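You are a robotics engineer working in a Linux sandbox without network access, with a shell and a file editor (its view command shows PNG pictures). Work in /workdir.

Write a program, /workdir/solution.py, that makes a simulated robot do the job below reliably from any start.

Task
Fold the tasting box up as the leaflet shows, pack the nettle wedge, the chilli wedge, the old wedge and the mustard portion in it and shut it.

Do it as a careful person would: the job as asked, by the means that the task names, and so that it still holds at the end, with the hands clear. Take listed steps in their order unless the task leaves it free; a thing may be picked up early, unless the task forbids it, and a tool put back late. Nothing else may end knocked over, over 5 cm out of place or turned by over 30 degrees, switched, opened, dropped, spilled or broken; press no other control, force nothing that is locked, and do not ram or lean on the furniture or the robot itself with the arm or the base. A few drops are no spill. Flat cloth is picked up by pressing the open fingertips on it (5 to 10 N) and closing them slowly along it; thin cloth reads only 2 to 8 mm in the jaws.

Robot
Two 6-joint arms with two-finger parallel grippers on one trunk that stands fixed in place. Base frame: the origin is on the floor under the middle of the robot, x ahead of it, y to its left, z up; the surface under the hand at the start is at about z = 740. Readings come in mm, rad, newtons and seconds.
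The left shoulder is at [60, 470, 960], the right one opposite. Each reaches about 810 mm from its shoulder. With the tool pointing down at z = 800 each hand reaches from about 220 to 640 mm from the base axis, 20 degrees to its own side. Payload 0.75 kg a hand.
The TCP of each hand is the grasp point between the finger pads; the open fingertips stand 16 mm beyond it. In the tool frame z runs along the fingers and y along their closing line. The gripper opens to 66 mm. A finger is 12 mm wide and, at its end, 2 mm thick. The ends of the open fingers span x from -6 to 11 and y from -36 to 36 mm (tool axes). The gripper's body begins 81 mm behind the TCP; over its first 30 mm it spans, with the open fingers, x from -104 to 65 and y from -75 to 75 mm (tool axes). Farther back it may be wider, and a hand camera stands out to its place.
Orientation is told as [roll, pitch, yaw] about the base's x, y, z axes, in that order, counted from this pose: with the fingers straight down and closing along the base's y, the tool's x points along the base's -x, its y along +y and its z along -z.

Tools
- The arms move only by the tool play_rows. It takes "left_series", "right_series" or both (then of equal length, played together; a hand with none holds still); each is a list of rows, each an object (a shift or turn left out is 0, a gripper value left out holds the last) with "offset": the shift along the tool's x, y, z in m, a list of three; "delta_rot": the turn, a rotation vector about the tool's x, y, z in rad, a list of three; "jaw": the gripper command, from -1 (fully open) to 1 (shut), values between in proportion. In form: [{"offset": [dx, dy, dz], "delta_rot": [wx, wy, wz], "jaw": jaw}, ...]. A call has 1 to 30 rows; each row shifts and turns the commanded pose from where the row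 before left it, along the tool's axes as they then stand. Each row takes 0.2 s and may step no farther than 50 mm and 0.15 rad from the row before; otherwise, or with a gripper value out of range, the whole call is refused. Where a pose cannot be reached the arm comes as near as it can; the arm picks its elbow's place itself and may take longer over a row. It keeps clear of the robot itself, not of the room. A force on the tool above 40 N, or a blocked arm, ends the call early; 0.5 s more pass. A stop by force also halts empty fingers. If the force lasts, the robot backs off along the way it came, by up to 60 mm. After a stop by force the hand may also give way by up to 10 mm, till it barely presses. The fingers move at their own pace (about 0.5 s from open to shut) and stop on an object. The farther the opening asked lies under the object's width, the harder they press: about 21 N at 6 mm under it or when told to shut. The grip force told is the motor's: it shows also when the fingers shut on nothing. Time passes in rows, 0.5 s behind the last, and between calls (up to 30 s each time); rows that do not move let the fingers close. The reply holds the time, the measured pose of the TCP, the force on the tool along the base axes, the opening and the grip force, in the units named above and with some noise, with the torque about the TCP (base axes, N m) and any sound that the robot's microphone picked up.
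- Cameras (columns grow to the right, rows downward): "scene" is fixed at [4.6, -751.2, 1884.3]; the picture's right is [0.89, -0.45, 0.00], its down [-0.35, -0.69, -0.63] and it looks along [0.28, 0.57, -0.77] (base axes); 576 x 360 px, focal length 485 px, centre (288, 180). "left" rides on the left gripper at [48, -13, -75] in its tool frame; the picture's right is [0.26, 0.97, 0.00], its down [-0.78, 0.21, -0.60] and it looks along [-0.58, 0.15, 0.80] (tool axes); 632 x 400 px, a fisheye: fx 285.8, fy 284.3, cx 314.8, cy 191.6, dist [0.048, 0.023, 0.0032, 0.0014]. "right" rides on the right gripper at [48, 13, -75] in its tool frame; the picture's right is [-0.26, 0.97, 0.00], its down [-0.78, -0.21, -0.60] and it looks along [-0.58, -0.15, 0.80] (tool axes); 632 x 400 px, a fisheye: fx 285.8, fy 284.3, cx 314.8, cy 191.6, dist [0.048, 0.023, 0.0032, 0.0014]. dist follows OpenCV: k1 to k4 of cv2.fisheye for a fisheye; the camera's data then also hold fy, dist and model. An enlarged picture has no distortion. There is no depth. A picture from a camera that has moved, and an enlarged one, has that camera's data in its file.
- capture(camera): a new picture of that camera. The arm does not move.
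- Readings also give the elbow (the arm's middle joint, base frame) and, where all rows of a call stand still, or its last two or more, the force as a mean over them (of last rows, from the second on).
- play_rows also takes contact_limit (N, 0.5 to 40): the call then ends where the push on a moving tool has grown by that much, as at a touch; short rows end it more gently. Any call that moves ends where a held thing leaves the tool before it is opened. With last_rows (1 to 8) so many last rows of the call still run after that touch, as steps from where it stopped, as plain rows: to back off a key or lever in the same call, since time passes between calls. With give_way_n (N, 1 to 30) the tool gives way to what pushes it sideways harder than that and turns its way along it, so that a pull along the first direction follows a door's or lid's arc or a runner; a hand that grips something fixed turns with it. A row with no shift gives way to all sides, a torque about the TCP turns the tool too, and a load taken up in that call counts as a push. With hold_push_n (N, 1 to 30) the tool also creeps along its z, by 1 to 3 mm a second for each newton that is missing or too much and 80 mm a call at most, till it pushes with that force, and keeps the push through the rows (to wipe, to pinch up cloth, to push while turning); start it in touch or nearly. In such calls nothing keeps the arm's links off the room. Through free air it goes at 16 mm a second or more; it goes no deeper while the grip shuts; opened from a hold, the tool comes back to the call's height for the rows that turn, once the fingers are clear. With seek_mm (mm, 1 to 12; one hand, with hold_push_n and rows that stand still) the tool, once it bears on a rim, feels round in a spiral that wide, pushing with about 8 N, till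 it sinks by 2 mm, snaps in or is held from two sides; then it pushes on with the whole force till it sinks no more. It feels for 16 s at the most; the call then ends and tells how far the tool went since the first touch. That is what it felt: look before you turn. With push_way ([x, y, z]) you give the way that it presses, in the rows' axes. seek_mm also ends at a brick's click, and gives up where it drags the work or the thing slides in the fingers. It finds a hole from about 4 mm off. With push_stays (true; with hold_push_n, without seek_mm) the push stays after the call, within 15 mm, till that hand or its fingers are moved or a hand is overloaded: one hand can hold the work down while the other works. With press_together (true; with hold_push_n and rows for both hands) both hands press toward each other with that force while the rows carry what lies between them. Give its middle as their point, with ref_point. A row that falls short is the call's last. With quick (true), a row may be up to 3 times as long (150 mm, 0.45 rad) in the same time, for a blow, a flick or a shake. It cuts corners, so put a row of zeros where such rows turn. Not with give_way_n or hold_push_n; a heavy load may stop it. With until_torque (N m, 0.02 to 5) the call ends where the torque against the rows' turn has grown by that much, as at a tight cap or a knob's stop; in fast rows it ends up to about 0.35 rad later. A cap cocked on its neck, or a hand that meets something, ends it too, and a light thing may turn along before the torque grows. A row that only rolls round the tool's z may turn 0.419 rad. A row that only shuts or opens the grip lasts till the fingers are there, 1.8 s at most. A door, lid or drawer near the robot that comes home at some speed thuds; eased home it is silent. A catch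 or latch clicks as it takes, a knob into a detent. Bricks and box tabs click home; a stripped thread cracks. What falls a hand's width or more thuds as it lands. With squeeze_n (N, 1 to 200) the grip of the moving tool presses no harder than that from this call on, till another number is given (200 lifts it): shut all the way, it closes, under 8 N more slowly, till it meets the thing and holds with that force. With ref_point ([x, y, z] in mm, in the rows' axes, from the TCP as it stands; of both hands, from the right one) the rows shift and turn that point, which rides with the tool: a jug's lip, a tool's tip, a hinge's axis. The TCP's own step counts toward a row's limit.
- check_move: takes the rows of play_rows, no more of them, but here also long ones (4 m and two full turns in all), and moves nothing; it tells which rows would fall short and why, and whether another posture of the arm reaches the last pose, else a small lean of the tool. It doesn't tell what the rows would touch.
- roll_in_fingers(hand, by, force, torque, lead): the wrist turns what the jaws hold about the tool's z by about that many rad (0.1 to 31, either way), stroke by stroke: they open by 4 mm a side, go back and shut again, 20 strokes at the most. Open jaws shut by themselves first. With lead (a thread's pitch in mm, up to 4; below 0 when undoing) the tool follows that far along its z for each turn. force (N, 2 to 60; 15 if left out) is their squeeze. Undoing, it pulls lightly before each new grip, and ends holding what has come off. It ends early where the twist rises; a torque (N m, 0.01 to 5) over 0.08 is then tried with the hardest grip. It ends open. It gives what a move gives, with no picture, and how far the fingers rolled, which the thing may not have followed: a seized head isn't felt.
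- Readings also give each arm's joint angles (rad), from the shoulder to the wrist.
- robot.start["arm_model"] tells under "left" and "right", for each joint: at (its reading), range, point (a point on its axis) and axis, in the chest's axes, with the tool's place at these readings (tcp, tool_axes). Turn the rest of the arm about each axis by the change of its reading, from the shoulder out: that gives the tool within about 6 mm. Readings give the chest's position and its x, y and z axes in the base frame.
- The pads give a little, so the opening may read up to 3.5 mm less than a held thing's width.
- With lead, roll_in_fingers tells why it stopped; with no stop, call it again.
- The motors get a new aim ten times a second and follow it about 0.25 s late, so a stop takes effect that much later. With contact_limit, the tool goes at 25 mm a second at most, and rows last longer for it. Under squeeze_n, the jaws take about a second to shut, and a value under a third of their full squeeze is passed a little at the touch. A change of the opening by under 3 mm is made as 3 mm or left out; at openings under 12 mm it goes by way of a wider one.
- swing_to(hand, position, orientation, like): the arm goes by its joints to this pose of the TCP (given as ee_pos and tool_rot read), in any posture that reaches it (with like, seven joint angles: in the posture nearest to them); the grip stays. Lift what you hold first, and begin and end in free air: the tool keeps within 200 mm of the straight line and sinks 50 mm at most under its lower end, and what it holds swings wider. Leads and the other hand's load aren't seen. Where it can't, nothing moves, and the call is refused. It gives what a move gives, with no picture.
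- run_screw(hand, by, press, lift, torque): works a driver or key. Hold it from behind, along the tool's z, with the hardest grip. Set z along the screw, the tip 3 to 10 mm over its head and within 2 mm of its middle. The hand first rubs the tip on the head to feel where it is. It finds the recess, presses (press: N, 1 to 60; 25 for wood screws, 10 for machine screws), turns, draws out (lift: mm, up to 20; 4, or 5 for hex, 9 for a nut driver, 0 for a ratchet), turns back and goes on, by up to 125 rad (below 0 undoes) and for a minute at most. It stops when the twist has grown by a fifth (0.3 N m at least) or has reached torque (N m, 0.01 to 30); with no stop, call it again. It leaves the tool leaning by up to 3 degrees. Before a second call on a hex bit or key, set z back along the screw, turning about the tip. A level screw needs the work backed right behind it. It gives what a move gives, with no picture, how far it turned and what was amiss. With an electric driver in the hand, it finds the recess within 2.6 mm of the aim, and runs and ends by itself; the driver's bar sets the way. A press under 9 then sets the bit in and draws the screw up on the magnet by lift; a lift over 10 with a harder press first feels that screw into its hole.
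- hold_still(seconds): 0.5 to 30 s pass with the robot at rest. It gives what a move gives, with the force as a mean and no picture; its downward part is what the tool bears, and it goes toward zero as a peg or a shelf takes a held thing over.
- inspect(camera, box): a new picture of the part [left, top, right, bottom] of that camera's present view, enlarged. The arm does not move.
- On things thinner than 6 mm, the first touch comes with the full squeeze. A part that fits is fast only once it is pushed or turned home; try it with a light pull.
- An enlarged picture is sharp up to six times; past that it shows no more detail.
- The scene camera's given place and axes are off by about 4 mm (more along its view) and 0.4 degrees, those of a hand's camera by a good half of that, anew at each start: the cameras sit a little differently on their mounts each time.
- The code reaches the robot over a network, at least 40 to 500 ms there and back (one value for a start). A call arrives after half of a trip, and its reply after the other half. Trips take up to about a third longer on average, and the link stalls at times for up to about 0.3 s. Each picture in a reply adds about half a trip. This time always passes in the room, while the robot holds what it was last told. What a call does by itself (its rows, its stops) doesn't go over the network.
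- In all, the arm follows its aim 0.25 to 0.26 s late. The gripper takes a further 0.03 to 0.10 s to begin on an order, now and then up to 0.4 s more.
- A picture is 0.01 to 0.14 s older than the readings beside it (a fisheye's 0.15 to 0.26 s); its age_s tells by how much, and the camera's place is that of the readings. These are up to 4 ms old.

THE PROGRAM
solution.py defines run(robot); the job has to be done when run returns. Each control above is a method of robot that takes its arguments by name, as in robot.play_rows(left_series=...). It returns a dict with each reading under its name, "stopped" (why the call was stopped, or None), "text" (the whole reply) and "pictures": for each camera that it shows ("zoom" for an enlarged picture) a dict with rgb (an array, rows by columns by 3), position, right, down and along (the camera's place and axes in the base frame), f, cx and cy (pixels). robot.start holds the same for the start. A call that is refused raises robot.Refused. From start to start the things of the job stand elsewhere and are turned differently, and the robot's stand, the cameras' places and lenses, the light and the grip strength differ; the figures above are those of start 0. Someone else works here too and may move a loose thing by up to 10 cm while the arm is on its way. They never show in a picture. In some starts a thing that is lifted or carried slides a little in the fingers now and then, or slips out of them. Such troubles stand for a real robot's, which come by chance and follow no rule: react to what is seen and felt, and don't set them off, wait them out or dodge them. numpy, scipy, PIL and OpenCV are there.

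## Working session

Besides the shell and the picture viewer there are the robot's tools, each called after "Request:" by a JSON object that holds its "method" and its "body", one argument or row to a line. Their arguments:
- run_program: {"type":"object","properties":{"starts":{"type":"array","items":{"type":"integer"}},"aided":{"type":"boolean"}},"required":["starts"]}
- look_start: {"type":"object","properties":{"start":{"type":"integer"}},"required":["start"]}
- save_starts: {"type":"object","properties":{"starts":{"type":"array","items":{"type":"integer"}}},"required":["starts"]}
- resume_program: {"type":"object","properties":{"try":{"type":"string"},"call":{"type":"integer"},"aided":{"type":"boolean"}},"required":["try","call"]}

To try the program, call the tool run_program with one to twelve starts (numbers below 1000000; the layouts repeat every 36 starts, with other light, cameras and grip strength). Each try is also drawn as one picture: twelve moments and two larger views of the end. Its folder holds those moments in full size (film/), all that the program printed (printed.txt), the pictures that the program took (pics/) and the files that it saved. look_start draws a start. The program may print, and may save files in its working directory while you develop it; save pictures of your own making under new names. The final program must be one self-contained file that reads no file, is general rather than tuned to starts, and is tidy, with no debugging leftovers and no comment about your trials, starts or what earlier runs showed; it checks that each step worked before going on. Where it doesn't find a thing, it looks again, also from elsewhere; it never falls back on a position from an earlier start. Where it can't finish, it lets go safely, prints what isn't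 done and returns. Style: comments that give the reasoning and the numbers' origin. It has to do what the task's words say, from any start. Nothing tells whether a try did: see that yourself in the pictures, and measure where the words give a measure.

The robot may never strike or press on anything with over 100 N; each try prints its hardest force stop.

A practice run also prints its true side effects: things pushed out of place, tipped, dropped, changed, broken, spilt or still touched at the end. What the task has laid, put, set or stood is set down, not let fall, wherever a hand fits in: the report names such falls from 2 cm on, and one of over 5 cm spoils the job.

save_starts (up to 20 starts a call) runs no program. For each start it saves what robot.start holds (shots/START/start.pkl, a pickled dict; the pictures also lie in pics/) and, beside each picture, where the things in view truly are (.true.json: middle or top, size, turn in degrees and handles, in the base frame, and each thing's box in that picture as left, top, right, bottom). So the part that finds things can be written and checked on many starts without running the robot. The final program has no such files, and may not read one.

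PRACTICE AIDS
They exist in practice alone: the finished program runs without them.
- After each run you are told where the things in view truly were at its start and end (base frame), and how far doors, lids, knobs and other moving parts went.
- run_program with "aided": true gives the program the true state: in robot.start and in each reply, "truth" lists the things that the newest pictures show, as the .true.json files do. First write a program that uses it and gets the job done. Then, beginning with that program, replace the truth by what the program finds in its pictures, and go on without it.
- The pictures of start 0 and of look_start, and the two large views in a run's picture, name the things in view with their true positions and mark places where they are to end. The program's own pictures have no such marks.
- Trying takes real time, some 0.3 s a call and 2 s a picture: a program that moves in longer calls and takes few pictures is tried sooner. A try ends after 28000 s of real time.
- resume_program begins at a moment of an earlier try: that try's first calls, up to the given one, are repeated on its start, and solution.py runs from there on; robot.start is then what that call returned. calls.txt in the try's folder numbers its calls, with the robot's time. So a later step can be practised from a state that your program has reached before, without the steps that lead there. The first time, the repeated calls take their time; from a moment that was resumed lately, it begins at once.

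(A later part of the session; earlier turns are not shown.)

```bash
cd /workdir; cat dev/src/60_fold.py
```

```text
# ---------------------------------------------------------------------------------------------
# Folding
# ---------------------------------------------------------------------------------------------

def astride(F, lean, tilt, toward, mount):
    """The tool's axes with the jaws closing across the crease F.

    The hand leans in over the crease by `lean`, and along it by `tilt` toward the direction
    `toward`; its bulky camera mount sticks out that way if `mount` is 1, and the other way if -1.
    """
    s = np.sign(F[:3, 1] @ toward)
    x = vec(0, -s * mount, 0)
    return (F[:3, :3] @ about_y(-rad(lean)) @ turn(vec(-s * rad(tilt), 0, 0))
            @ np.stack([x, np.cross(-UP, x), -UP], 1))


def fingertip(R, jaw=0, toward=UP):
    """The lowest corner, in the tool frame, of the pad of the finger that lies `toward`."""
    return vec(3 - 7 * np.clip(R[2, 0] * 20, -1, 1), np.sign(R[:, 1] @ toward) * jaw / 2, 16)


def finger_at(F, point, R, jaw=0, which=1):
    """The pose that puts the outer (1) or inner (-1) finger at a point of the crease frame F."""
    return tip_at(apply(F, point), R, fingertip(R, jaw, which * F[:3, 0]))


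class Folder:
    """Folds the box with both hands, and keeps track of its shape."""

    def __init__(self, rig, shape):
        self.rig, self.shape = rig, shape
        self.fixed = []             # creases that are locked, and hidden inside the front wall
        self.middle = 0.0           # the place along v that the work is at
        self.holder = None

    def angle(self, name):
        return self.shape.angles.get(name, 0.0)

    def crease(self, name, at):
        """The frame of a crease whose parent panel lies flat, at a place along it."""
        C = PANELS[name].crease.copy()
        C[int(abs(C[1, 1]) > 0.5), 3] = at
        return self.shape.frame @ C

    def own_side(self, hand):
        return V * self.rig.arms[hand].side

    def finger(self, hand, F, which=1):
        """Where a finger is, in the frame F."""
        arm = self.rig.arms[hand]
        T = inverse(F) @ arm.tool()
        return apply(T, fingertip(T[:3, :3], arm.width, U * which))

    # Looking

    def watch_pose(self, hand):
        """High over the work, the camera looking across it between the open fingers."""
        side = self.rig.arms[hand].side
        point = apply(self.shape.frame, (-20, self.middle + 135 * side, 230))
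        return tip_at(point, hand_axes((0, 15 * side), -90 * side))

    def withdraw(self):
        self.rig.play({hand: self.rig.joint_track(hand, [self.watch_pose(hand)], 66) for hand in HANDS})

    def see(self, guesses=({},), **ranges):
        """Measure the box anew. `ranges` are those of the creases that may have moved far; where
        several of one chain may have, their search starts from the best of some `guesses`."""
        moved = list({child: None for name in ranges for child in with_children(name)})
        for _ in range(3):
            self.withdraw()
            views = self.rig.look(*HANDS)
            shapes = [Shape(self.shape.place, {**self.shape.angles, **guess}) for guess in guesses]
            if len(shapes) > 1:
                shapes.sort(key=lambda shape: -sum(evidence(view, shape, moved) for view in views))
            shape = fit_shape(views, shapes[0], ranges, self.fixed)
            dev_seen(self, views, shape, ranges)
            if shape.support > 120:
                self.shape = shape
                return
            self.rig.rest()
            self.shape = self.rig.find(self.shape, 30)
        raise Trouble("the box cannot be made out")

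    # Holding and pushing

    def hold(self, hand, at, jaw=40, tilt=30, press=24):
        """Press a flat panel onto the table. The pads only grip up to a tilt of about 35 degrees."""
        F = self.shape.frame @ crease((*at, 0), U)
        R = astride(F, 0, tilt, self.own_side(hand), 1)
        self.rig.travel(hand, finger_at(F, UP * 100, R), jaw=jaw)
        self.rig.go(hand, finger_at(F, UP * 14, R), step=20)
        self.rig.settle(hand)
        self.rig.go(hand, finger_at(F, UP * 4.3, R), *[(finger_at(F, UP * CARD, R), jaw, -press * UP)] * 2, step=5)
        self.holder = (hand, press)

    def pinch_front(self):
        """Hold the tray by its locked front wall."""
        T = self.shape.frame @ tip_at((0, 93, 36), TOOL_DOWN)
        self.rig.travel("left", raised(T, 90), jaw=40)
        self.rig.go("left", T, step=20)
        self.rig.go("left", *[(T, 0, NONE)] * 4, (T, 0, -6 * UP))
        self.holder = ("left", 6)

    def release(self):
        if self.holder:
            arm = self.rig.arms[self.holder[0]]
            T, self.holder = arm.tool(arm.aim), None
            self.rig.go(arm.name, *[(T, max(arm.jaw or 0, 40), NONE)] * 3, raised(T, 100))

    def work(self, *goals, step=5, **options):
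        """Move the free hand, while the holder pushes back against it so that the box stays put."""
        holder, press = self.holder
        track = self.rig.track(OTHER[holder], goals, step)
        aim = self.rig.arms[holder].aim
        return self.rig.play({OTHER[holder]: track,
                              holder: [(aim, None, -press * UP - 0.7 * push * (1, 1, 0)) for _, _, push in track]},
                             **options)

    def start_fold(self, name, at, top=30):
        """Give a panel that lies flat its first bend.

        One finger presses on the card just inside the crease, the other is squeezed against the
        panel's cut edge, and the hand leans over, so that friction takes the edge up with it.
        """
        hand = OTHER[self.holder[0]]
        rig, arm, F, length = self.rig, self.rig.arms[hand], self.crease(name, at), PANELS[name].length
        out, wide = F[:3, 0], length + 10.5
        # The jaws are never told to shut, so that they do not snap if the edge slips off the pad.
        tight = length - 12
        toward = self.own_side(hand) if abs(out[0]) > 0.5 else U

        def outer(x, z, lean=-4):
            return finger_at(F, (x, 0, z), astride(F, lean, 0, toward, 1), wide, 1)

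        above = outer(length - 15, 80, 0)
        rig.travel(hand, above, jaw=wide)
        rig.go(hand, outer(length + 5, 25), outer(length + 5, 6), step=20)
        rig.settle(hand, 0.8)
        # The edge is only 2.8 mm high, so the outer finger feels for it along the table.
        feel = -4 * UP - 5 * out
        self.work((outer(length + 5, 1), wide, NONE), (outer(length + 4, 0), wide, -4 * UP),
                  *[(outer(length, 0), wide, feel)] * 3)
        edge = self.finger(hand, F)[0]
        dev_note(self, hand, F, 'edge')

        def inner(lean):
            return finger_at(F, (edge - wide, 0, CARD), astride(F, lean, 0, toward, 1), wide, -1)

        self.work((outer(edge, 0, -3), wide, feel), *[(inner(-2), wide, feel - 4 * UP)] * 2)
        self.work(*[(inner(-2), tight, feel - 4 * UP)] * 6, squeeze_n=5)
        push = -24 * UP - 3 * out
        self.work((inner(-0.5), tight, -12 * UP - 4 * out), (inner(0), tight, push))
        # The edge creeps along the pad all the while, so the rest is done in one go.
        leans = [lean for lean in range(3, top + 1, 3) if arm.solve(inner(lean + 1), arm.aim) is not None]
        self.work(*[(inner(lean), tight, push) for lean in [0, 0] + leans], step=8, squeeze_n=13)
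        dev_note(self, hand, F, f'top {leans[-1]}')
        self.work((inner(leans[-1] * 0.7), tight, push), (inner(leans[-1] * 0.4), tight, -12 * UP), step=8)
        dev_note(self, hand, F, f'back')
        T, wide = arm.tool(), min(arm.width + 8, 66)
        self.work(*[(T, wide, -12 * UP)] * 3, (T, wide, NONE), (pose(UP * 30) @ T, wide, NONE),
                  step=15, squeeze_n=200)
        rig.go(hand, above)

    def push_over(self, name, at, top, dwell=10):
        """Push a side or wing over to `top` degrees with the pad of the outer finger, and hold it
        there: the crease creeps for about ten seconds."""
        hand = OTHER[self.holder[0]]
        rig, F, length, start = self.rig, self.crease(name, at), PANELS[name].length, self.angle(name)
        # The hand has to lean away from the holder: along the crease if it can, else back from it.
        along = abs(F[:3, 1] @ V) > 0.5
        R, jaw = (astride(F, -6, 42, self.own_side(hand), -1), 66) if along else (astride(F, -38, 0, U, 1), 0)
        radius = length - 11

        def pad(x, z):
            return finger_at(F, (x, 0, z), R, jaw)

        def arc(angle, r=radius, force=0):
            c, s = np.cos(rad(angle)), np.sin(rad(angle))
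            return pad(r * c + CARD / 2 * s, CARD / 2 * (1 - c) + r * s), jaw, force * (F[:3, :3] @ vec(-s, 0, c))

        behind = max(length * np.cos(rad(start)) + 8, 12)
        low = pad(behind, np.interp(start, (10, 20, 70), (2, 4, 30)))
        rig.travel(hand, backed(low, 120), jaw=jaw)
        rig.go(hand, low, step=20)
        rig.settle(hand)
        # While the panel is low the finger rises with its edge, which would otherwise jam on the pad.
        way = [(8, radius - 2, 0), (20, radius - 6, 0), (40, radius - 6, 0), (60, radius - 4, 0),
               (80, radius, 1), (100, radius, 2), (120, radius, 3)]
        rig.go(hand, *[arc(*step) for step in way if start - 15 < step[0] < top - 5], arc(top, force=4), step=5)
        dev_note(self, hand, F, 'top')
        force, since, reached = 4.0, None, 0.0
        for _ in range(40):
            x, _, z = self.finger(hand, F)
            angle = deg(np.arctan2(z - CARD / 2, x)) + 2
            reached = max(reached, angle)
            if since is None and angle > top - 1.5:
                since, force = rig.time, force * 0.75
            if since is not None and rig.time - since > dwell:
                break
            force = np.clip(force + np.clip(0.4 * (top - angle), -3, 2), 0, 20)
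            rig.go(hand, arc(top, force=force))
        dev_note(self, hand, F, f'held {reached:.0f} f{force:.0f}')
        rig.go(hand, *[arc(angle) for angle in (120, 100, 80, 65) if angle < top], backed(pad(25, 40), 90), step=10)
        return reached

    def fold_ear(self, name, top, dwell):
        """Swing an ear of a standing side nearly back against it; it springs back to about square.

        The pad pushes low down: higher up it would tip the side in and jam the ear on the floor.
        """
        hand = OTHER[self.holder[0]]
        rig, frame, start = self.rig, self.shape.frame, self.angle(name) - 8
        s, t = np.sign(PANELS[name].crease[:2, 3])
        jaw, radius = 50, 47

        def arc(angle, clear=0, up=0):
            c, n = np.cos(rad(angle)), np.sin(rad(angle))
            normal = vec(s * c, t * n, 0)
            lean = np.interp(angle, (0, 90, 160), (7, 0, -17))
            R = turn(rad([0, lean * s, 0])) @ hand_axes((0, 36 * t), -90 * t)
            # The pad meets the ear with a corner: it is 14 mm wide and 2 mm thick.
            off = 7 * abs(R[:, 0] @ normal) + 2 * max(-c, 0) + CARD / 2 + clear
            point = vec(s * (92.5 - radius * n), t * (93.2 + radius * c), 13 + angle / 20 + up)
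            return frame @ tip_at(point + off * normal, R, TIP + (0, np.sign(R[0, 1] * s) * jaw / 2, 0))

        rig.travel(hand, arc(start, 17, 65), jaw=jaw)
        rig.go(hand, arc(start, 15), step=20)
        rig.go(hand, *[arc(angle) for angle in np.linspace(start, top, 14)], step=8)
        dev_note(self, hand, frame, 'round')
        rig.note(rig.robot.hold_still(seconds=dwell))
        dev_note(self, hand, frame, 'held')
        rig.go(hand, *[arc(angle) for angle in (140, 120, 100, 80, 65)], arc(65, 0, 70), step=20)

    def nudge(self, name):
        """Stand a side upright again; friction in its crease leaves it some 8 degrees of play."""
        hand = OTHER[self.holder[0]]
        rig, s, t = self.rig, np.sign(PANELS[name].crease[0, 3]), self.rig.arms[hand].side
        R = hand_axes((5 * s, 30 * t), -90 * t)

        def at(clear, z):
            return self.shape.frame @ tip_at((s * (93 + clear), 45 * t, z), R, TIP + (0, np.sign(R[0, 1] * s) * 33, 0))

        rig.travel(hand, at(22, 90), jaw=66)
        rig.go(hand, at(22, 38), step=20)
        rig.go(hand, at(-3, 38), at(-3, 38), step=6)
        dev_note(self, hand, self.shape.frame, 'nudge')
        rig.go(hand, at(15, 38), at(15, 90), step=20)

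    def lift_edge(self, name, length, top=42, push=10):
        """Raise a long panel by the friction of a pad on its edge; its long lever makes that light."""
        hand = OTHER[self.holder[0]]
        rig, F = self.rig, self.crease(name, 0)

        def at(angle, clear=0, force=0, down=0, up=0):
            c, s = np.cos(rad(angle)), np.sin(rad(angle))
            R = turn(F[:3, 1] * rad(np.interp(angle, (0, 22, 42), (8, -16, -22)))) @ self.shape.frame[:3, :3] @ TOOL_DOWN
            point = ((length + clear) * c + CARD / 2 * s, 0, CARD / 2 * (1 - c) + (length + clear) * s + up)
            return finger_at(F, point, R, 34), 34, -force * (F[:3, 0] * c + UP * s) - down * UP

        rig.travel(hand, at(0, 12, up=100)[0], jaw=34)
        rig.go(hand, at(0, 10, up=10), step=20)
        rig.settle(hand, 0.8)
        self.work(at(0, 9, up=1), at(0, 7, 0, 3), at(0, 0, 2, 3), *[at(0, 0, push, 3)] * 2)
        dev_note(self, hand, F, 'edge')
        self.work(*[at(angle, 0, push) for angle in np.linspace(0, top, 9)[1:]], step=10)
        dev_note(self, hand, F, 'top')
        self.work(at(top - 10, 0, push / 2), at(top - 20, 12), at(top - 20, 14, up=60), step=12)

    def roll_front(self):
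        """Stand the front wall up, roll the inner wall over the ears and press its tabs home.

        The inner finger leads the inner wall all the way; the outer one ends behind the front wall.
        True if the two walls have come together.
        """
        rig, frame, hand = self.rig, self.shape.frame, "left"
        F, clicks = self.crease("front", 0), self.rig.clicks

        def at(v, z, lean, wide, down=0):
            R = hand_axes((0, lean))
            return frame @ tip_at((0, v, z), R, TIP - (0, wide / 2, 0)), wide, -down * UP

        def behind(front, top, inner, along, *rest):
            move = folded({"front": front, "top": top, "inner": inner})["inner"]
            return at(*apply(move, (0, 156.4 + along, -1))[1:], *rest)

        if self.angle("front") < 25:
            rig.travel(hand, at(240, 90, 40, 0)[0], jaw=0)
            rig.go(hand, at(222, 8, 40, 0), step=20)
            rig.go(hand, at(200, 5, 40, 0), *[behind(front, 8, 7, along, 38, wide) for front, along, wide in (
                (10, 45, 0), (25, 43, 12), (40, 43, 30), (55, 43, 45), (72, 43, 60), (90, 43, 62))], step=6)
            dev_note(self, hand, F, 'up')
            way = [behind(91, 20, 12, 45, 38, 62), behind(91, 40, 12, 45, 36, 65), behind(91, 60, 12, 45, 30, 65),
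                   behind(91, 80, 12, 45, 18, 62)]
        else:
            # Card that has sprung back is curled already, so it is the outer finger that stands it up.
            rig.travel(hand, at(175, 140, 38, 65)[0], jaw=65)
            rig.go(hand, at(175, 76, 38, 65), step=20)
            way = [(*at(v, z, lean, wide)[:2], -5 * frame[:3, 1]) for v, z, lean, wide in ((49, 76, 38, 65), (49, 52, 22, 58))]
        # The wall top folds first, to its limit of 98 degrees, and only then the inner wall.
        rig.go(hand, *way, behind(91, 96, 14, 45, 10, 56), step=5)
        dev_note(self, hand, F, 'over')
        # The tabs meet the floor at 55 degrees, and jam there under any push from above. So the
        # inner finger slides off the wall's end before that, and goes down beside it. The jaws are
        # kept weak meanwhile: squeezed end on, the walls would unfold at their top.
        for inner, along, lean, wide, down in ((25, 45, 4, 51, 3), (35, 46, 0, 45, 3), (42, 49, 0, 42, 3)):
            rig.go(hand, behind(91, 98, inner, along, lean, wide, down), step=5, squeeze_n=7)
            dev_note(self, hand, F, f'in {inner}')
        # Pinching the two walls together swings the tabs along the floor to their slots. The tips
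        # have to stay 7 to 12 mm high for that: lower down, the wall's end sticks to the pad
        # instead of sliding under the tip; higher up, they lack the leverage.
        down = 0.0
        for wide in (42, 38, 34, 30, 26, 22, 18, 14, 10):
            for _ in range(7):
                rig.go(hand, at(100 - wide, 9.5, 0, wide, down), step=6, squeeze_n=7 if wide > 28 else 200)
                dev_note(self, hand, F, f'w{wide} d{down:.1f}')
                high = self.finger(hand, F)[2] - 9.5
                if abs(high) < 2.3:
                    break
                down += np.clip(0.5 * high, -2, 2.5)
            down = np.clip(down, -1, 1)
        height = self.finger(hand, F)[2]
        # That takes up to 21 N, more than a weak grip has; an outward pull adds half its force.
        for pull in (0, 6, 12, 17):
            T = at(99 - rig.arms[hand].width, height, 0, rig.arms[hand].width)[0]
            self.work(*[(T, 0, pull * (frame[:3, 1] + 0.3 * UP))] * 3)
            dev_note(self, hand, F, f'pull {pull}')
            if rig.arms[hand].width < 11:
                break
        self.work(*[(at(88, height, 0, 10)[0], 0, NONE)] * 3)
        dev_note(self, hand, F, 'pinch')
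        T, together = rig.arms[hand].tool(), rig.arms[hand].width < 12
        for force in (10, 15, 20, 25, 30):
            if rig.clicks > clicks + 1 or not together:
                break
            rig.go(hand, (T, 0, -force * UP))
        dev_note(self, hand, F, f'home {force}')
        T, wide = rig.arms[hand].tool(), 25 if together else 66
        rig.go(hand, (T, 0, NONE), *[(T, wide, NONE)] * 3, raised(T, 90))
        return together

    def press_top(self, u):
        """Press on the top of the front wall, which drives the tabs fully into their slots."""
        rig, R = self.rig, self.shape.frame[:3, :3] @ hand_axes(roll=-90)
        T = tip_at(apply(self.shape.frame, (u, 91, 56)), R)
        rig.travel("left", raised(T, 50), jaw=20)
        rig.go("left", raised(T, 10), step=15)
        rig.settle("left")
        for force in (0, 8, 16, 24):
            rig.go("left", *[(T, 20, -force * UP)] * 2, step=5)
            dev_note(self, "left", self.crease("front", 0), f'top {force}')
        rig.go("left", T, raised(T, 60))

    def tuck_ear(self, s):
        """Push a back ear just past square. One that stands out by 10 degrees jams the back wall."""
        R = self.shape.frame[:3, :3] @ hand_axes((0, -25))
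        outside, inside = (tip_at(apply(self.shape.frame, (45 * s, v, 30)), R) for v in (-118, -89))
        self.rig.travel("right", raised(outside, 70), jaw=0)
        self.rig.go("right", outside, step=20)
        self.rig.go("right", inside, inside, step=8)
        dev_note(self, "right", self.shape.frame, 'tuck')
        self.rig.go("right", outside, raised(outside, 70), step=20)

    def on_lid(self, back, lid):
        return self.shape.frame @ folded({"back": back, "lid": lid})["lid"]

    def raise_lid(self):
        """Carry the lid upright by its flap, and hold it there for the back wall's crease to creep."""
        rig, flap, start = self.rig, self.angle("flap"), self.angle("back")
        point = apply(folded({"flap": flap})["flap"], (0, -332.7 - 18, CARD / 2))

        def at(back, pull=0):
            # The hand lags behind the lid's turn by as much as the flap's crease takes without a set.
            move = self.on_lid(back, min(0.5 * back, 6))
            R = hand_axes((0, flap - 90 - 0.35 * back)) @ about_y(rad(-14))
            return move @ tip_at(point, R), None, -pull * move[:3, 1]

        T = at(start)[0]
        top = max(back for back in range(50, 89, 2) if rig.arms["right"].solve(at(back + 2)[0]) is not None)
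        rig.travel("right", backed(T, 70), jaw=40)
        rig.go("right", T, step=15)
        rig.go("right", *[(T, 0, NONE)] * 5, squeeze_n=12)
        # A light pull keeps the lid in line with the back wall, whose crease is the stiffer one.
        for back in np.linspace(start, top, 7)[1:]:
            rig.go("right", at(back, 2), step=15)
            dev_note(self, "right", self.crease("back", 0), 'lifted')
        rig.note(rig.robot.hold_still(seconds=8))
        rig.go("right", *[at(back) for back in np.linspace(top, top / 2, 5)[1:]], step=15)
        dev_note(self, "right", self.crease("back", 0), 'back')
        T = rig.arms["right"].tool()
        rig.go("right", *[(T, 40, NONE)] * 3, backed(T, 60), squeeze_n=200)
        dev_note(self, "right", self.crease("back", 0), 'let go')

    def behind_lid(self, back, lid, along=58, jaw=66, clear=0, force=0, brace=0):
        """The right hand's upper fingertip on the lid's outer face, so far from its crease.

        The hand leans back so far that, at 58 mm, the other open finger just touches the back wall.
        """
        move, axes = self.on_lid(back, lid), self.shape.frame[:3, :3]
        lean = deg(np.arccos(np.clip((1 - 58 * np.cos(rad(back + lid))) / 66, 0.53, 1)))
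        T = tip_at(apply(move, (0, -149.5 - along, -clear - 1.5 * (jaw == 0))),
                   axes @ hand_axes((0, -lean)), TIP + V * jaw / 2)
        return T, jaw, force * move[:3, 2] + brace * axes[:, 1]

    def push_lid(self):
        """Push the lid over until its wings are inside, against the left hand as a stop.

        The back wall has to stand before the lid tips, or the wings would land behind the ears.
        """
        rig, at, back, lid = self.rig, self.behind_lid, self.angle("back"), self.angle("lid")
        stop = self.shape.frame @ tip_at((0, 99, 46), hand_axes((0, 50)))
        rig.travel("left", backed(stop, 80), jaw=0)
        rig.go("left", backed(stop, 12), stop, step=12)
        if lid < 25:
            way = [(back + 5, 3, 150), (max(50, back + 8), 6, 140), (65, 10, 115), (78, 12, 90), (90, 15, 58)]
            first = at(back, 0, 150, 0, clear=25)[0]
        else:
            # A lid that has been down before tips too readily, so it is pushed next to its crease.
            way = [(angle, lid, 15) for angle in np.linspace(back, 90, 4)] + [(90, 55, 58)]
            first = at(back, lid, 15, 0, clear=25)[0]
        rig.travel("right", pose((0, -80, 120)) @ first, pose((0, -80, 0)) @ first, jaw=0)
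        rig.go("right", first, step=20)
        rig.go("right", *[at(*step, 0, force=1) for step in way], step=10)
        dev_lid(self, 'upright')
        rig.go("right", *[at(*way[-1], jaw, force=2) for jaw in range(11, 67, 11)],
               *[at(90, angle, force=2) for angle in range(way[-1][1], 56, 10)], step=6)
        dev_lid(self, 'lid 55')
        rig.go("left", backed(stop, 80), step=20)

    def tuck_flap(self):
        """Bend the flap in with the left hand while the right one brings the lid down, and keeps
        the box from sliding. True if the flap has gone in, and not landed on the front wall.

        The flap's edge only clears that wall from 97 degrees on; at 110 it has 10 mm to spare.
        """
        rig, start = self.rig, self.angle("flap")

        def on_flap(lid, flap, along=34, clear=1.5, force=0):
            move = self.shape.frame @ folded({"back": 90, "lid": lid, "flap": flap})["flap"]
            R = self.shape.frame[:3, :3] @ hand_axes((0, 50))
            return tip_at(apply(move, (0, -332.7 - along, -clear)), R), 0, force * move[:3, 2]

        above = on_flap(55, start, clear=25)[0]
        rig.go("left", pose(self.shape.frame[:3, 1] * 65) @ above, above, step=20)
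        rig.settle("left")
        rig.go("left", *[on_flap(55, flap) for flap in np.linspace(start, max(start, 68), 4)], step=8)
        for lid, *flap in ((61, 80, 32), (67, 93, 32), (71, 104, 32), (74, 110, 32), (78, 110, 28), (83, 106, 16)):
            force = min(4, (lid - 55) / 4)
            rig.go_both([on_flap(lid, *flap, force=force)], [self.behind_lid(90, lid, force=3, brace=force)], step=5)
            dev_lid(self, f'{lid}/{flap[0]}')
        # A flap on top of the wall bears 19 N before it buckles, and gets a third of this force.
        for force in (4, 7, 10, 13):
            rig.go("right", self.behind_lid(90, 85, force=force, brace=2), step=5)
            dev_lid(self, f'down {force}')
            inside = self.finger("right", self.shape.frame @ crease(NONE, V))[2] < 63
            if inside:
                break
        T = rig.arms["left"].tool()
        rig.go("left", backed(T, 15), backed(T, 80), step=10)
        T = rig.arms["right"].tool()
        rig.go("right", T, backed(T, 8), backed(T, 70), step=10)
        dev_lid(self, 'off')
        return inside

    def press_lid(self):
        """Press the lid down until it is level with the walls, and no farther: nothing stops it
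        there. It is the flap, springing against the front wall, that then keeps it shut."""
        rig, arm = self.rig, self.rig.arms["right"]
        rig.travel("right", self.behind_lid(90, 72, 135, 0, clear=25)[0], jaw=0)
        rig.go("right", self.behind_lid(90, 83, 135, 0), step=8)
        for lid, force in ((85, 2), (87, 2), (88, 2), (89, 2), (90, 2), (90, 4), (90, 6), (90, 8)):
            rig.go("right", self.behind_lid(90, lid, 135, 0, force=force), step=5)
            dev_lid(self, f'press {lid} {force}')
            if not 59 < arm.tip()[2] - TABLE < 76:
                break
        # The creases creep for about ten seconds, and pull less afterwards.
        T = arm.tool()
        rig.go("right", (T, 0, -1 * UP))
        rig.note(rig.robot.hold_still(seconds=10))
        dev_lid(self, 'held')
        rig.go("right", T, raised(T, 10), raised(T, 80), step=10)

    def slide(self, goal):
        """Slide the box over the table. The right hand presses on the lid while that is flat; the
        left one presses on the front wall while that is flat, and pinches it once it is locked."""
        rig, place, pinch = self.rig, self.shape.place, bool(self.fixed)
        hands = [hand for hand, can in zip(HANDS, (pinch or self.angle("front") < 25, self.angle("back") < 10)) if can]
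        press = {"left": 0 if pinch else 8, "right": 5 if pinch else 8}
        grip = {"left": 0 if pinch else 40, "right": 40}
        spots = {}

        def at(hand, place, up=0):
            return tip_at(apply(flat(*place), spots[hand] + UP * up), about_z(place[2]) @ TOOL_DOWN)

        # Where the blank lies far out, the hands press on its nearer parts, clear of the leaflet.
        for hand in hands[:]:
            for u in (20, -20, -60, -115):
                spots[hand] = (u, -250, CARD) if hand == "right" else (0, 93, 40) if pinch else (u, 130, CARD)
                ends = [at(hand, end, up) for end in (place, goal) for up in (-10, 80)]
                if all(T[0, 3] < 490 and rig.arms[hand].solve(T) is not None for T in ends):
                    break
            else:
                hands.remove(hand)
        if not hands:
            raise Trouble("neither hand reaches the box")

        def both(goals, step):
            rig.play({hand: rig.track(hand, goals(hand), step) for hand in hands})

        rig.play({hand: rig.joint_track(hand, [at(hand, place, 80)], 40) for hand in hands})
        both(lambda hand: [at(hand, place, 12)], 20)
        both(lambda hand: [at(hand, place, 1)] + [(at(hand, place), grip[hand], -press[hand] * UP)] * 3, 5)
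        shifts = {hand: (at(hand, goal) - at(hand, place))[:3, 3] for hand in hands}
        count = int(max(map(np.linalg.norm, shifts.values())) / 8) + 1
        # Card slides on this table with a friction of 0.47, half of that under the pads.
        both(lambda hand: [(at(hand, on_the_way), grip[hand], press[hand] * (0.47 * unit(shifts[hand]) - UP))
                           for on_the_way in np.linspace(place, goal, count + 1)[1:]]
             + [(at(hand, goal), grip[hand], -press[hand] * UP)] * 2, 20)
        both(lambda hand: [(at(hand, goal), 40, NONE)] * 3 + [at(hand, goal, 80)], 20)
        self.shape = Shape(goal, self.shape.angles)
```

```bash
cd /workdir; for s in 42 47 48 53 54 55 56 58 59 60 61 62; do echo "== $s"; grep -A1 "top 24" runs/087_start$s/log.txt | grep SEE | cut -c1-220; done; grep -n "SEE" runs/087_start48/log.txt | cut -c1-200 | tail -12
```

```text
== 42
SEE 421 [390.1  60.1   0.5] n503 fS=91(90) fBE=99(97) nS=90(90) nBE=93(91) FW=88(90) box [391.0, 62.0, 742.0] 1 t0 nS
== 47
SEE 430 [403.6  68.8   1.4] n473 fS=91(90) fBE=97(94) nS=91(90) nBE=95(92) FW=89(90) box [404.0, 66.0, 742.0] 1 t0 nS
== 48
SEE 414 [400.2  60.3   2.3] n415 fS=92(90) fBE=96(94) nS=90(90) nBE=95(91) FW=80(90) box [403.0, 59.0, 741.0] 2 t0 nS
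SEE 456 [399.9  59.4   2.2] n435 fS=92(90) fFE=87(90) fBE=94(94) nS=90(90) nFE=88(90) nBE=96(91) FW=70(90) WT=68(91) IW=74(89) box [403.0, 59.0, 742.0] 2 t0 nS
SEE 498 [398.9  58.6   2.2] n426 fS=91(90) fFE=86(90) fBE=97(94) nS=90(90) nFE=86(90) nBE=96(91) FW=70(90) WT=66(90) IW=74(89) box [402.0, 58.0, 742.0] 2 t0 nS
SEE 545 [398.8  57.4   2.1] n431 fS=91(90) fFE=86(90) fBE=97(94) nS=90(90) nFE=86(90) nBE=95(91) FW=70(90) WT=66(91) IW=74(89) box [402.0, 57.0, 742.0] 2 t0 nS
== 53
SEE 398 [401.5  57.8  -1.5] n473 fS=91(90) fBE=99(96) nS=91(90) nBE=94(90) FW=90(90) box [400.0, 57.0, 742.0] -2 t0 n
== 54
SEE 385 [398.2  55.8   1.3] n494 fS=91(90) fBE=97(95) nS=91(90) nBE=93(91) FW=89(90) box [397.0, 54.0, 742.0] 1 t0 nS
== 55
SEE 475 [402.8  53.6   0.9] n448 fS=91(90) fBE=95(94) nS=90(90) nBE=96(93) FW=90(90) box [397.0, 53.0, 742.0] 1 t0 nS
== 56
SEE 422 [393.4  51.    1.7] n461 fS=91(90) fBE=98(95) nS=92(90) nBE=96(92) FW=91(90) box [399.0, 51.0, 741.0] 2 t0 nS
== 58
SEE 385 [401.3  57.1  -0.3] n343 fS=92(90) fBE=96(94) nS=90(90) nBE=98(93) FW=80(90) box [398.0, 60.0, 742.0] 0 t0 nS
SEE 431 [399.3  55.3  -0. ] n357 fS=91(90) fFE=87(90) fBE=98(94) nS=92(90) nFE=88(90) nBE=98(93) FW=69(90) WT=66(90) IW=74(89) box [397.0, 59.0, 742.0] 0 t0 nS
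SEE 474 [399.2  55.6  -0. ] n366 fS=92(90) fFE=85(90) fBE=98(94) nS=92(90) nFE=86(90) nBE=99(93) FW=70(90) WT=66(91) IW=74(89) box [397.0, 59.0, 742.0] 0 t0 nS
SEE 516 [399.2  55.   -0.2] n363 fS=91(90) fFE=85(90) fBE=98(94) nS=92(90) nFE=86(90) nBE=98(93) FW=70(90) WT=65(90) IW=74(89) box [397.0, 58.0, 742.0] 0 t0 nS
== 59
SEE 438 [396.4  64.6   3.1] n403 fS=91(90) fBE=96(95) nS=89(90) nBE=96(91) FW=80(90) box [396.0, 62.0, 742.0] 3 t0 nS
== 60
SEE 427 [400.5  61.9  -0.1] n418 fS=91(90) fBE=97(94) nS=91(90) nBE=97(92) FW=80(90) box [399.0, 64.0, 742.0] 0 t0 nS
== 61
SEE 415 [396.9  62.3  -0. ] n465 fS=90(90) fBE=97(94) nS=90(90) nBE=95(90) FW=90(90) box [399.0, 63.0, 742.0] 0 t0 nS
== 62
SEE 373 [408.4  64.   -0.4] n495 fS=92(90) fBE=97(95) nS=90(90) nBE=97(93) FW=90(90) box [404.0, 65.0, 741.0] 0 t0 nS
19:SEE 201 [400.3  60.1   2.2] n423 fS=91(90) fFE=-25(-26) fBE=-26(-26) box [403.0, 59.0, 742.0] 2 t0 fS
23:SEE 223 [400.4  59.3   1.9] n401 fS=91(89) fFE=-25(-26) fBE=-27(-26) nS=19(13) nFE=-2(0) nBE=-2(0) box [404.0, 59.0, 742.0] 2 t0 nS
26:SEE 260 [401.9  59.8   1.8] n482 fS=92(89) fFE=-24(-26) fBE=-25(-26) nS=88(90) nFE=-22(-22) nBE=-22(-22) box [404.0, 59.0, 742.0] 2 t0 nS
32:SEE 280 [401.2  59.6   1.9] n461 fS=82(81) fFE=-25(-26) fBE=96(94) nS=82(82) nFE=-21(-22) nBE=95(91) box [404.0, 59.0, 742.0] 2 t0 nS
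39:SEE 306 [401.   60.7   1.8] n481 fS=90(89) fFE=86(85) fBE=96(94) nS=90(90) nFE=75(77) nBE=95(91) box [404.0, 60.0, 742.0] 2 t0 nS
43:SEE 326 [401.7  61.5   1.8] n476 fS=90(89) fFE=87(85) fBE=96(94) nS=88(89) nFE=75(77) nBE=95(91) FW=-1(1) box [405.0, 60.0, 742.0] 2 t0 nS
46:SEE 343 [401.5  61.    1.9] n463 fS=90(89) fFE=87(85) fBE=97(94) nS=88(89) nFE=75(77) nBE=95(91) FW=0(1) box [405.0, 60.0, 741.0] 2 t0 nS
49:SEE 364 [401.3  60.6   1.9] n463 fS=90(89) fFE=87(85) fBE=96(94) nS=86(86) nFE=75(77) nBE=95(91) FW=8(8) box [405.0, 60.0, 742.0] 2 t0 nS
74:SEE 414 [400.2  60.3   2.3] n415 fS=92(90) fBE=96(94) nS=90(90) nBE=95(91) FW=80(90) box [403.0, 59.0, 741.0] 2 t0 nS
96:SEE 456 [399.9  59.4   2.2] n435 fS=92(90) fFE=87(90) fBE=94(94) nS=90(90) nFE=88(90) nBE=96(91) FW=70(90) WT=68(91) IW=74(89) box [403.0, 59.0, 742.0] 2 t0 nS
118:SEE 498 [398.9  58.6   2.2] n426 fS=91(90) fFE=86(90) fBE=97(94) nS=90(90) nFE=86(90) nBE=96(91) FW=70(90) WT=66(90) IW=74(89) box [402.0, 58.0, 742.0] 2 t0 nS
140:SEE 545 [398.8  57.4   2.1] n431 fS=91(90) fFE=86(90) fBE=97(94) nS=90(90) nFE=86(90) nBE=95(91) FW=70(90) WT=66(91) IW=74(89) box [402.0, 57.0, 742.0] 2 t0 nS
```

```bash
cd /workdir; cat dev/src/90_dev.py; ls runs/087_start48 runs/087_start48/pics | head -80; cat dev/load.py
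```

```text
# ======================= DEV ONLY =======================
import pickle, json, os
np.set_printoptions(precision=1, suppress=True, linewidth=220)
class Tap:
    def __init__(s, robot): s._r = robot; s.n = 0; s.last = robot.start; s.start = robot.start; s.Refused = robot.Refused; s.truth = {}; s.log = []; s.verbose = False
    def __getattr__(s, name):
        f = getattr(s._r, name)
        def call(**k):
            s.n += 1
            r = f(**k)
            if 'left_ee_pos' in r: s.last = r
            for t in r.get('truth') or []: s.truth[t['name'].replace('tasting box ', '')] = dict(t, n=s.n)
            snd = [l for l in r['text'].split('\n') if 'sound' in l.lower() or 'heard' in l.lower() or 'click' in l.lower()]
            if snd or r['stopped']: print('   call', s.n, name, snd, r['stopped'])
            if 'out of reach' in r['text']: print('   call', s.n, [l for l in r['text'].split('\n') if 'truth' not in l and 'joint' not in l][:12], {a: b for a, b in k.items()} if s.verbose else '')
            return r
        return call
def checkpoint(obj, name, **extra):
    rig = getattr(obj, 'rig', obj); tap = rig.robot; rig.robot = None
    import sys, types; m = types.ModuleType(__name__); m.__dict__.update(globals()); sys.modules[__name__] = m
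    pk = getattr(obj, 'packer', None); keep = pk and pk.views
    if pk: pk.views = []
    pickle.dump((obj, tap.n, extra), open(f'ck_{name}.pkl', 'wb')); rig.robot = tap
    if pk: pk.views = keep
    print(f'CHECKPOINT {name} call {tap.n}')
def restore(robot, path):
    class U(pickle.Unpickler):
        def find_class(s, m, n): return globals()[n] if n in globals() and 'numpy' not in m else super().find_class(m, n)
    obj, n, extra = U(open(path, 'rb')).load(); rig = getattr(obj, 'rig', obj); rig.robot = Tap(robot); rig.robot.n = n; rig.mute = False; rig.adrift = getattr(rig, 'adrift', set())
    for a in rig.arms.values():
        if not hasattr(a, 'strain'): a.strain = np.zeros(6)
        if not hasattr(a, 'bias'): a.bias = np.zeros(6)
        if not hasattr(a, 'push'): a.push = np.zeros(3)
    return obj, extra
SHORT = {'right side': 'nS', 'left side': 'fS', 'right front ear': 'nFE', 'left front ear': 'fFE', 'right back ear': 'nBE', 'left back ear': 'fBE', 'front wall': 'FW', 'wall top': 'WT', 'inner wall': 'IW', 'back wall': 'BW', 'lid': 'LID', 'right lid wing': 'nW', 'left lid wing': 'fW', 'lid flap': 'FL'}
def tr(rig):
    t = rig.robot.truth; b = t.get('tasting box')
    return (f"box {b['centre']} {(b['yaw'])%360-180:.0f} t{b['tilt']} " if b else '') + ' '.join(f"{v}={t[k]['now']:.0f}" + ('' if t[k]['n'] == rig.robot.n else '?') for k, v in SHORT.items() if k in t and abs(t[k]['now']) > 0.5)
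def snap(rig, name, B, lo=(-170, -200, 0), hi=(170, 230, 130)):
    pts = apply(B, [(a, b, c) for a in (lo[0], hi[0]) for b in (lo[1], hi[1]) for c in (lo[2], hi[2])])
    v = rig.overview(pts); im = np.clip(v.rgb[..., ::-1], 0, 255).astype('u1').copy()
    cv2.putText(im, name, (4, 16), 0, 0.55, (0, 255, 255), 1); cv2.imwrite(f'snap_{rig.robot.n:04d}.png', im)
    return v
def st(rig, hand, B, tag=''):
    a = rig.arms[hand]; Bi = inverse(B)
    print(tag, hand[0], 'aim', apply(Bi, apply(a.tool(a.aim), TIP)), 'tip', apply(Bi, a.tip()), 'w', a.width, 'F', B[:3, :3].T @ a.force, tr(rig))
TRUE = {'right side': 'near side', 'left side': 'far side', 'right front ear': 'near front ear', 'left front ear': 'far front ear', 'right back ear': 'near back ear', 'left back ear': 'far back ear', 'front wall': 'front', 'wall top': 'top', 'inner wall': 'inner', 'back wall': 'back', 'lid': 'lid', 'right lid wing': 'near wing', 'left lid wing': 'far wing', 'lid flap': 'flap'}
def true_angles(rig):
    t = rig.robot.truth; return {v: t[k]['now'] for k, v in TRUE.items() if k in t}
def hand_boxes(jaw):
    b = [('rail', (-22, -75, -98), (22, 75, -73)), ('mount', (-118, -25, -138), (-25, 25, -95)), ('cam', (20, -30, -97), (65, 30, -70)), ('wrist', (-35, -40, -230), (35, 40, -98))]
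    for s in (1, -1):
        for z0, z1 in ((8, 16), (-2, 8), (-15, -2), (-30, -15), (-45, -30), (-73, -45)):
            f = min(1, (16 - (0.6 * z0 + 0.4 * z1)) / 73); y = sorted((s * jaw / 2, s * (jaw / 2 + 2 + 25 * f)))
            b.append(('finger' if z1 > -40 else 'fbase', (-4 - 26 * f, y[0], z0), (10 + 20 * f, y[1], z1)))
    return [n for n, _, _ in b], np.array([l for _, l, _ in b], float), np.array([h for _, _, h in b], float)
_G = np.array([(a, b, c) for a in np.linspace(0, 1, 5) for b in np.linspace(0, 1, 5) for c in np.linspace(0, 1, 5) if sum(x in (0, 1) for x in (a, b, c)) >= 2])
def hand_points(jaw):
    n, lo, hi = hand_boxes(jaw); return np.repeat(n, len(_G)), (lo[:, None] + (hi - lo)[:, None] * _G).reshape(-1, 3)
def to_hand(T, jaw, P):
    n, lo, hi = hand_boxes(jaw); Q = apply(inverse(T), P)[:, None]; d = np.maximum(lo - Q, Q - hi)
    return n, np.linalg.norm(np.maximum(d, 0), axis=2) + np.minimum(d.max(2), 0)
def panel_points(B, angles):
    M = folded(angles); names, P = [], []
    for k, p in PANELS.items():
        c = p.corners + UP * 1.4
        if abs((M[k][2, 2]) - 1) < 1e-3 and abs(M[k][2, 3]) < 1: continue
        e = np.vstack([np.linspace(a, b, int(np.linalg.norm(b - a) / 6) + 2) for a, b in zip(c, np.roll(c, -1, 0))])
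        e = np.vstack([e] + [c.mean(0) + (e[::2] - c.mean(0)) * f for f in (0.75, 0.5, 0.25)])
        P.append(apply(B @ M[k], e)); names += [k] * len(e)
    return np.array(names), (np.vstack(P) if P else np.zeros((0, 3)))
def clearances(rig, state, B=None, angles=None):
    """state: hand -> (q, jaw, push)"""
    out = {}; T = {h: rig.arms[h].tool(state[h][0]) for h in HANDS}
    def put_(k, d): out[k] = min(out.get(k, 999), d)
    for h, o in (HANDS, HANDS[::-1]):
        n, P = hand_points(state[h][1]); P = apply(T[h], P)
        m, d = to_hand(T[o], state[o][1], P); i, j = np.unravel_index(d.argmin(), d.shape); put_(f'{h[0]}.{n[i]}-{o[0]}.{m[j]}', d.min())
        body = n != 'finger'; i = P[body, 2].argmin(); put_(f'{h[0]}.{n[body][i]}-table', P[body, 2].min() - TABLE)
        a = rig.arms[h]; C = apply(a.nominal(state[h][0] + sum(a.loads(state[h][0], state[h][2]))), hand_points(state[h][1])[1])
        put_(f'{h[0]}-platform', np.maximum(C[:, 0] - 180, C[:, 2] - 840).min())
        d = (590 + 0.577 * (P[:, 2] - TABLE) - P[:, 0]) * 0.866 + 999 * (np.abs(P[:, 1]) > 340); put_(f'{h[0]}.{n[d.argmin()]}-leaflet', d.min())
        q = state[h][0]; m = deg(np.minimum(q - Q_MIN, Q_MAX - q)); put_(f'{h[0]}-q{m.argmin() + 1}', m.min()); put_(f'{h[0]}-singular', abs(deg(q[4])))
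        put_(f'{h[0]}-reach', 606 - np.linalg.norm(a.links(state[h][0])[1] - a.shoulder))
        if angles:
            pn, PP = panel_points(B, angles)
            if len(PP):
                m, d = to_hand(T[h], state[h][1], PP); d = d[:, [k != 'finger' for k in m]]; m = [k for k in m if k != 'finger']
                i, j = np.unravel_index(d.argmin(), d.shape); put_(f'{h[0]}.{m[j]}-{pn[i]}', d.min())
    return out
WORST = {}
_play = Rig.play
def _checked(self, tracks, **options):
    if getattr(self, 'watch', True) and isinstance(self.robot, Tap):
        worst = {}; st_ = {h: (a.aim, a.width if a.jaw is None else a.jaw, a.push) for h, a in self.arms.items()}
        B = truthB(self) if 'tasting box' in self.robot.truth else None; ang = true_angles(self) if B is not None else None
        if B is None: B, ang = getattr(self, 'devB', None), getattr(self, 'devang', None)
        for i in range(max(len(t) for t in tracks.values())):
            for h, t in tracks.items():
                s = t[min(i, len(t) - 1)]; st_[h] = (s[0], st_[h][1] if s[1] is None else s[1], s[2] if len(s) > 2 and s[2] is not None else np.zeros(3))
            for k, d in clearances(self, st_, B, ang).items(): worst[k] = min(worst.get(k, 999), d)
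        for k, d in worst.items(): WORST[k] = min(WORST.get(k, 999), d)
        bad = {k: round(d) for k, d in worst.items() if d < (3 if 'finger' in k else 4 if '-q' in k or 'sing' in k else 10)}
        if bad and not getattr(self, 'mute', False) and bad != getattr(self, 'lastbad', None): print('   !! call', self.robot.n + 1, bad)
        self.lastbad = bad
    return _play(self, tracks, **options)
Rig.play = _checked
def shot(rig, hand, name=''):
    im = rig.robot.capture(camera=hand)['pictures'][hand]['rgb'][..., ::-1].copy()
    cv2.putText(im, name, (4, 16), 0, 0.55, (0, 255, 255), 1); cv2.imwrite(f'snap_{rig.robot.n:04d}.png', im)
import traceback, sys
def guarded(f):
    def g(robot):
        try: f(robot)
        except Exception as e: print('EXC', repr(e), [(x.name, x.lineno) for x in traceback.extract_tb(sys.exc_info()[2])][1:])
    return g
def quiet(f):
    """prints go to log.txt, so that the tool's reply stays short"""
    def g(robot):
        out = sys.stdout; sys.stdout = open('log.txt', 'w', buffering=1)
        try: guarded(f)(robot)
        finally: sys.stdout = out
        print(open('log.txt').read()[-200:].split('\n', 1)[-1])
    return g
log = print
def short(k): return {v: SHORT[t] for t, v in TRUE.items()}.get(k, k)
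def dev_seen(f, views, shape, ranges):
    rig = f.rig; t = true_angles(rig); n = rig.robot.n
    print(f'SEE {n} {shape.values([])} n{shape.support}', ' '.join(f"{short(k)}={a:.0f}" + (f"({t[k]:.0f})" if k in t else '') for k, a in shape.angles.items() if k not in f.fixed), tr(rig)[:32] if t else '')
    pickle.dump(dict(views=[(v.lens, v.T, cv2.imencode('.png', np.clip(v.raw, 0, 255).astype('u1'))[1]) for v in views], before=(f.shape.place, f.shape.angles), after=(shape.place, shape.angles), ranges=ranges, fixed=list(f.fixed), truth=t), open(f'see_{n:04d}.pkl', 'wb'))
def dev_note(f, hand, F, tag):
    rig = f.rig; a, b = f.finger(hand, F, -1), f.finger(hand, F, 1); t = rig.robot.truth
    ch = ' '.join(f"{v}={t[k]['now']:.0f}" for k, v in SHORT.items() if k in t and t[k]['n'] == rig.robot.n and abs(t[k]['now'] - f.angle(TRUE[k])) > 2.5 and (not getattr(f, 'only', None) or v in f.only))
    print(f"  {tag}: in({a[0]:.1f},{a[2]:.1f}) out({b[0]:.1f},{b[2]:.1f}) g{rig.robot.last.get(hand + '_grasp_force', 0):.0f} F{F[:3, :3].T @ felt(rig.arms[hand])} {ch}" + (f" TILT{t['tasting box']['tilt']}" if t.get('tasting box', {}).get('tilt', 0) > 1 else ''))
def felt(a):
    J = np.stack([a.loads(a.q, d)[1] for d in np.eye(3)], 1)
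    w = STIFFNESS / STIFFNESS.max()
    return np.linalg.lstsq(J * w[:, None] ** 0.5, (a.aim + a.strain - a.q) * w ** 0.5, rcond=None)[0]
_vinit = View.__init__
def _vi(self, picture, T, mount=None): _vinit(self, picture, T, mount); self.raw = picture['rgb']
View.__init__ = _vi
def truthB(rig):
    b = rig.robot.truth['tasting box']; return flat(b['centre'][0], b['centre'][1], rad(b['yaw'] - 180))
def dev_item(rig, name, hand):
    t = rig.robot.truth.get(name)
    if not t: return ''
    return f"tip {rig.arms[hand].tip()} true {t['centre']} y{t['yaw']} t{t['tilt']}" + ('' if t['n'] == rig.robot.n else '?')
def dev_lid(box, tag):
    rig = box.rig; F = box.shape.frame; b = rig.robot.truth.get('tasting box', {'centre': [], 'tilt': ''})
    print(' ', tag, 'L', box.finger('left', F)[1:], rig.arms['left'].force[1:], 'R', *[box.finger('right', F @ crease(NONE, V), k)[::2] for k in (1, -1)], rig.arms['right'].force[1:], 'box', b['centre'][:2], b['tilt'],
          ' '.join(f"{SHORT[k]}={t['now']:.0f}" + ('' if t['n'] == rig.robot.n else '?') for k, t in rig.robot.truth.items() if k in ('lid', 'back wall', 'lid flap')))
runs/087_start48:
calls.txt
ck_ears.pkl
ck_edge0.pkl
ck_edge1.pkl
ck_edge2.pkl
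ck_edge3.pkl
ck_prepare.pkl
ck_sides.pkl
film
film.png
log.txt
pics
printed.txt
see_0109.pkl
see_0118.pkl
see_0143.pkl
see_0165.pkl
see_0201.pkl
see_0223.pkl
see_0260.pkl
see_0280.pkl
see_0306.pkl
see_0326.pkl
see_0343.pkl
see_0364.pkl
see_0414.pkl
see_0456.pkl
see_0498.pkl
see_0545.pkl
solution.py

runs/087_start48/pics:
000_left.json
000_left.png
000_right.json
000_right.png
000_scene.json
000_scene.png
003_scene.json
003_scene.png
004_zoom.json
004_zoom.png
005_zoom.json
005_zoom.png
006_zoom.json
006_zoom.png
007_zoom.json
007_zoom.png
011_left.json
011_left.png
014_left.json
014_left.png
018_left.json
018_left.png
021_left.json
021_left.png
025_left.json
025_left.png
028_left.json
028_left.png
032_left.json
032_left.png
036_left.json
036_left.png
040_left.json
040_left.png
045_right.json
045_right.png
048_right.json
048_right.png
052_right.json
052_right.png
055_right.json
055_right.png
059_right.json
059_right.png
062_right.json
062_right.png
066_right.json
import glob, pickle, sys
for f in sorted(glob.glob('/workdir/dev/src/*.py')): exec(open(f).read())
class _R:
    start = {}; Refused = Exception
def load_ck(path):
    return restore(_R, path)
```

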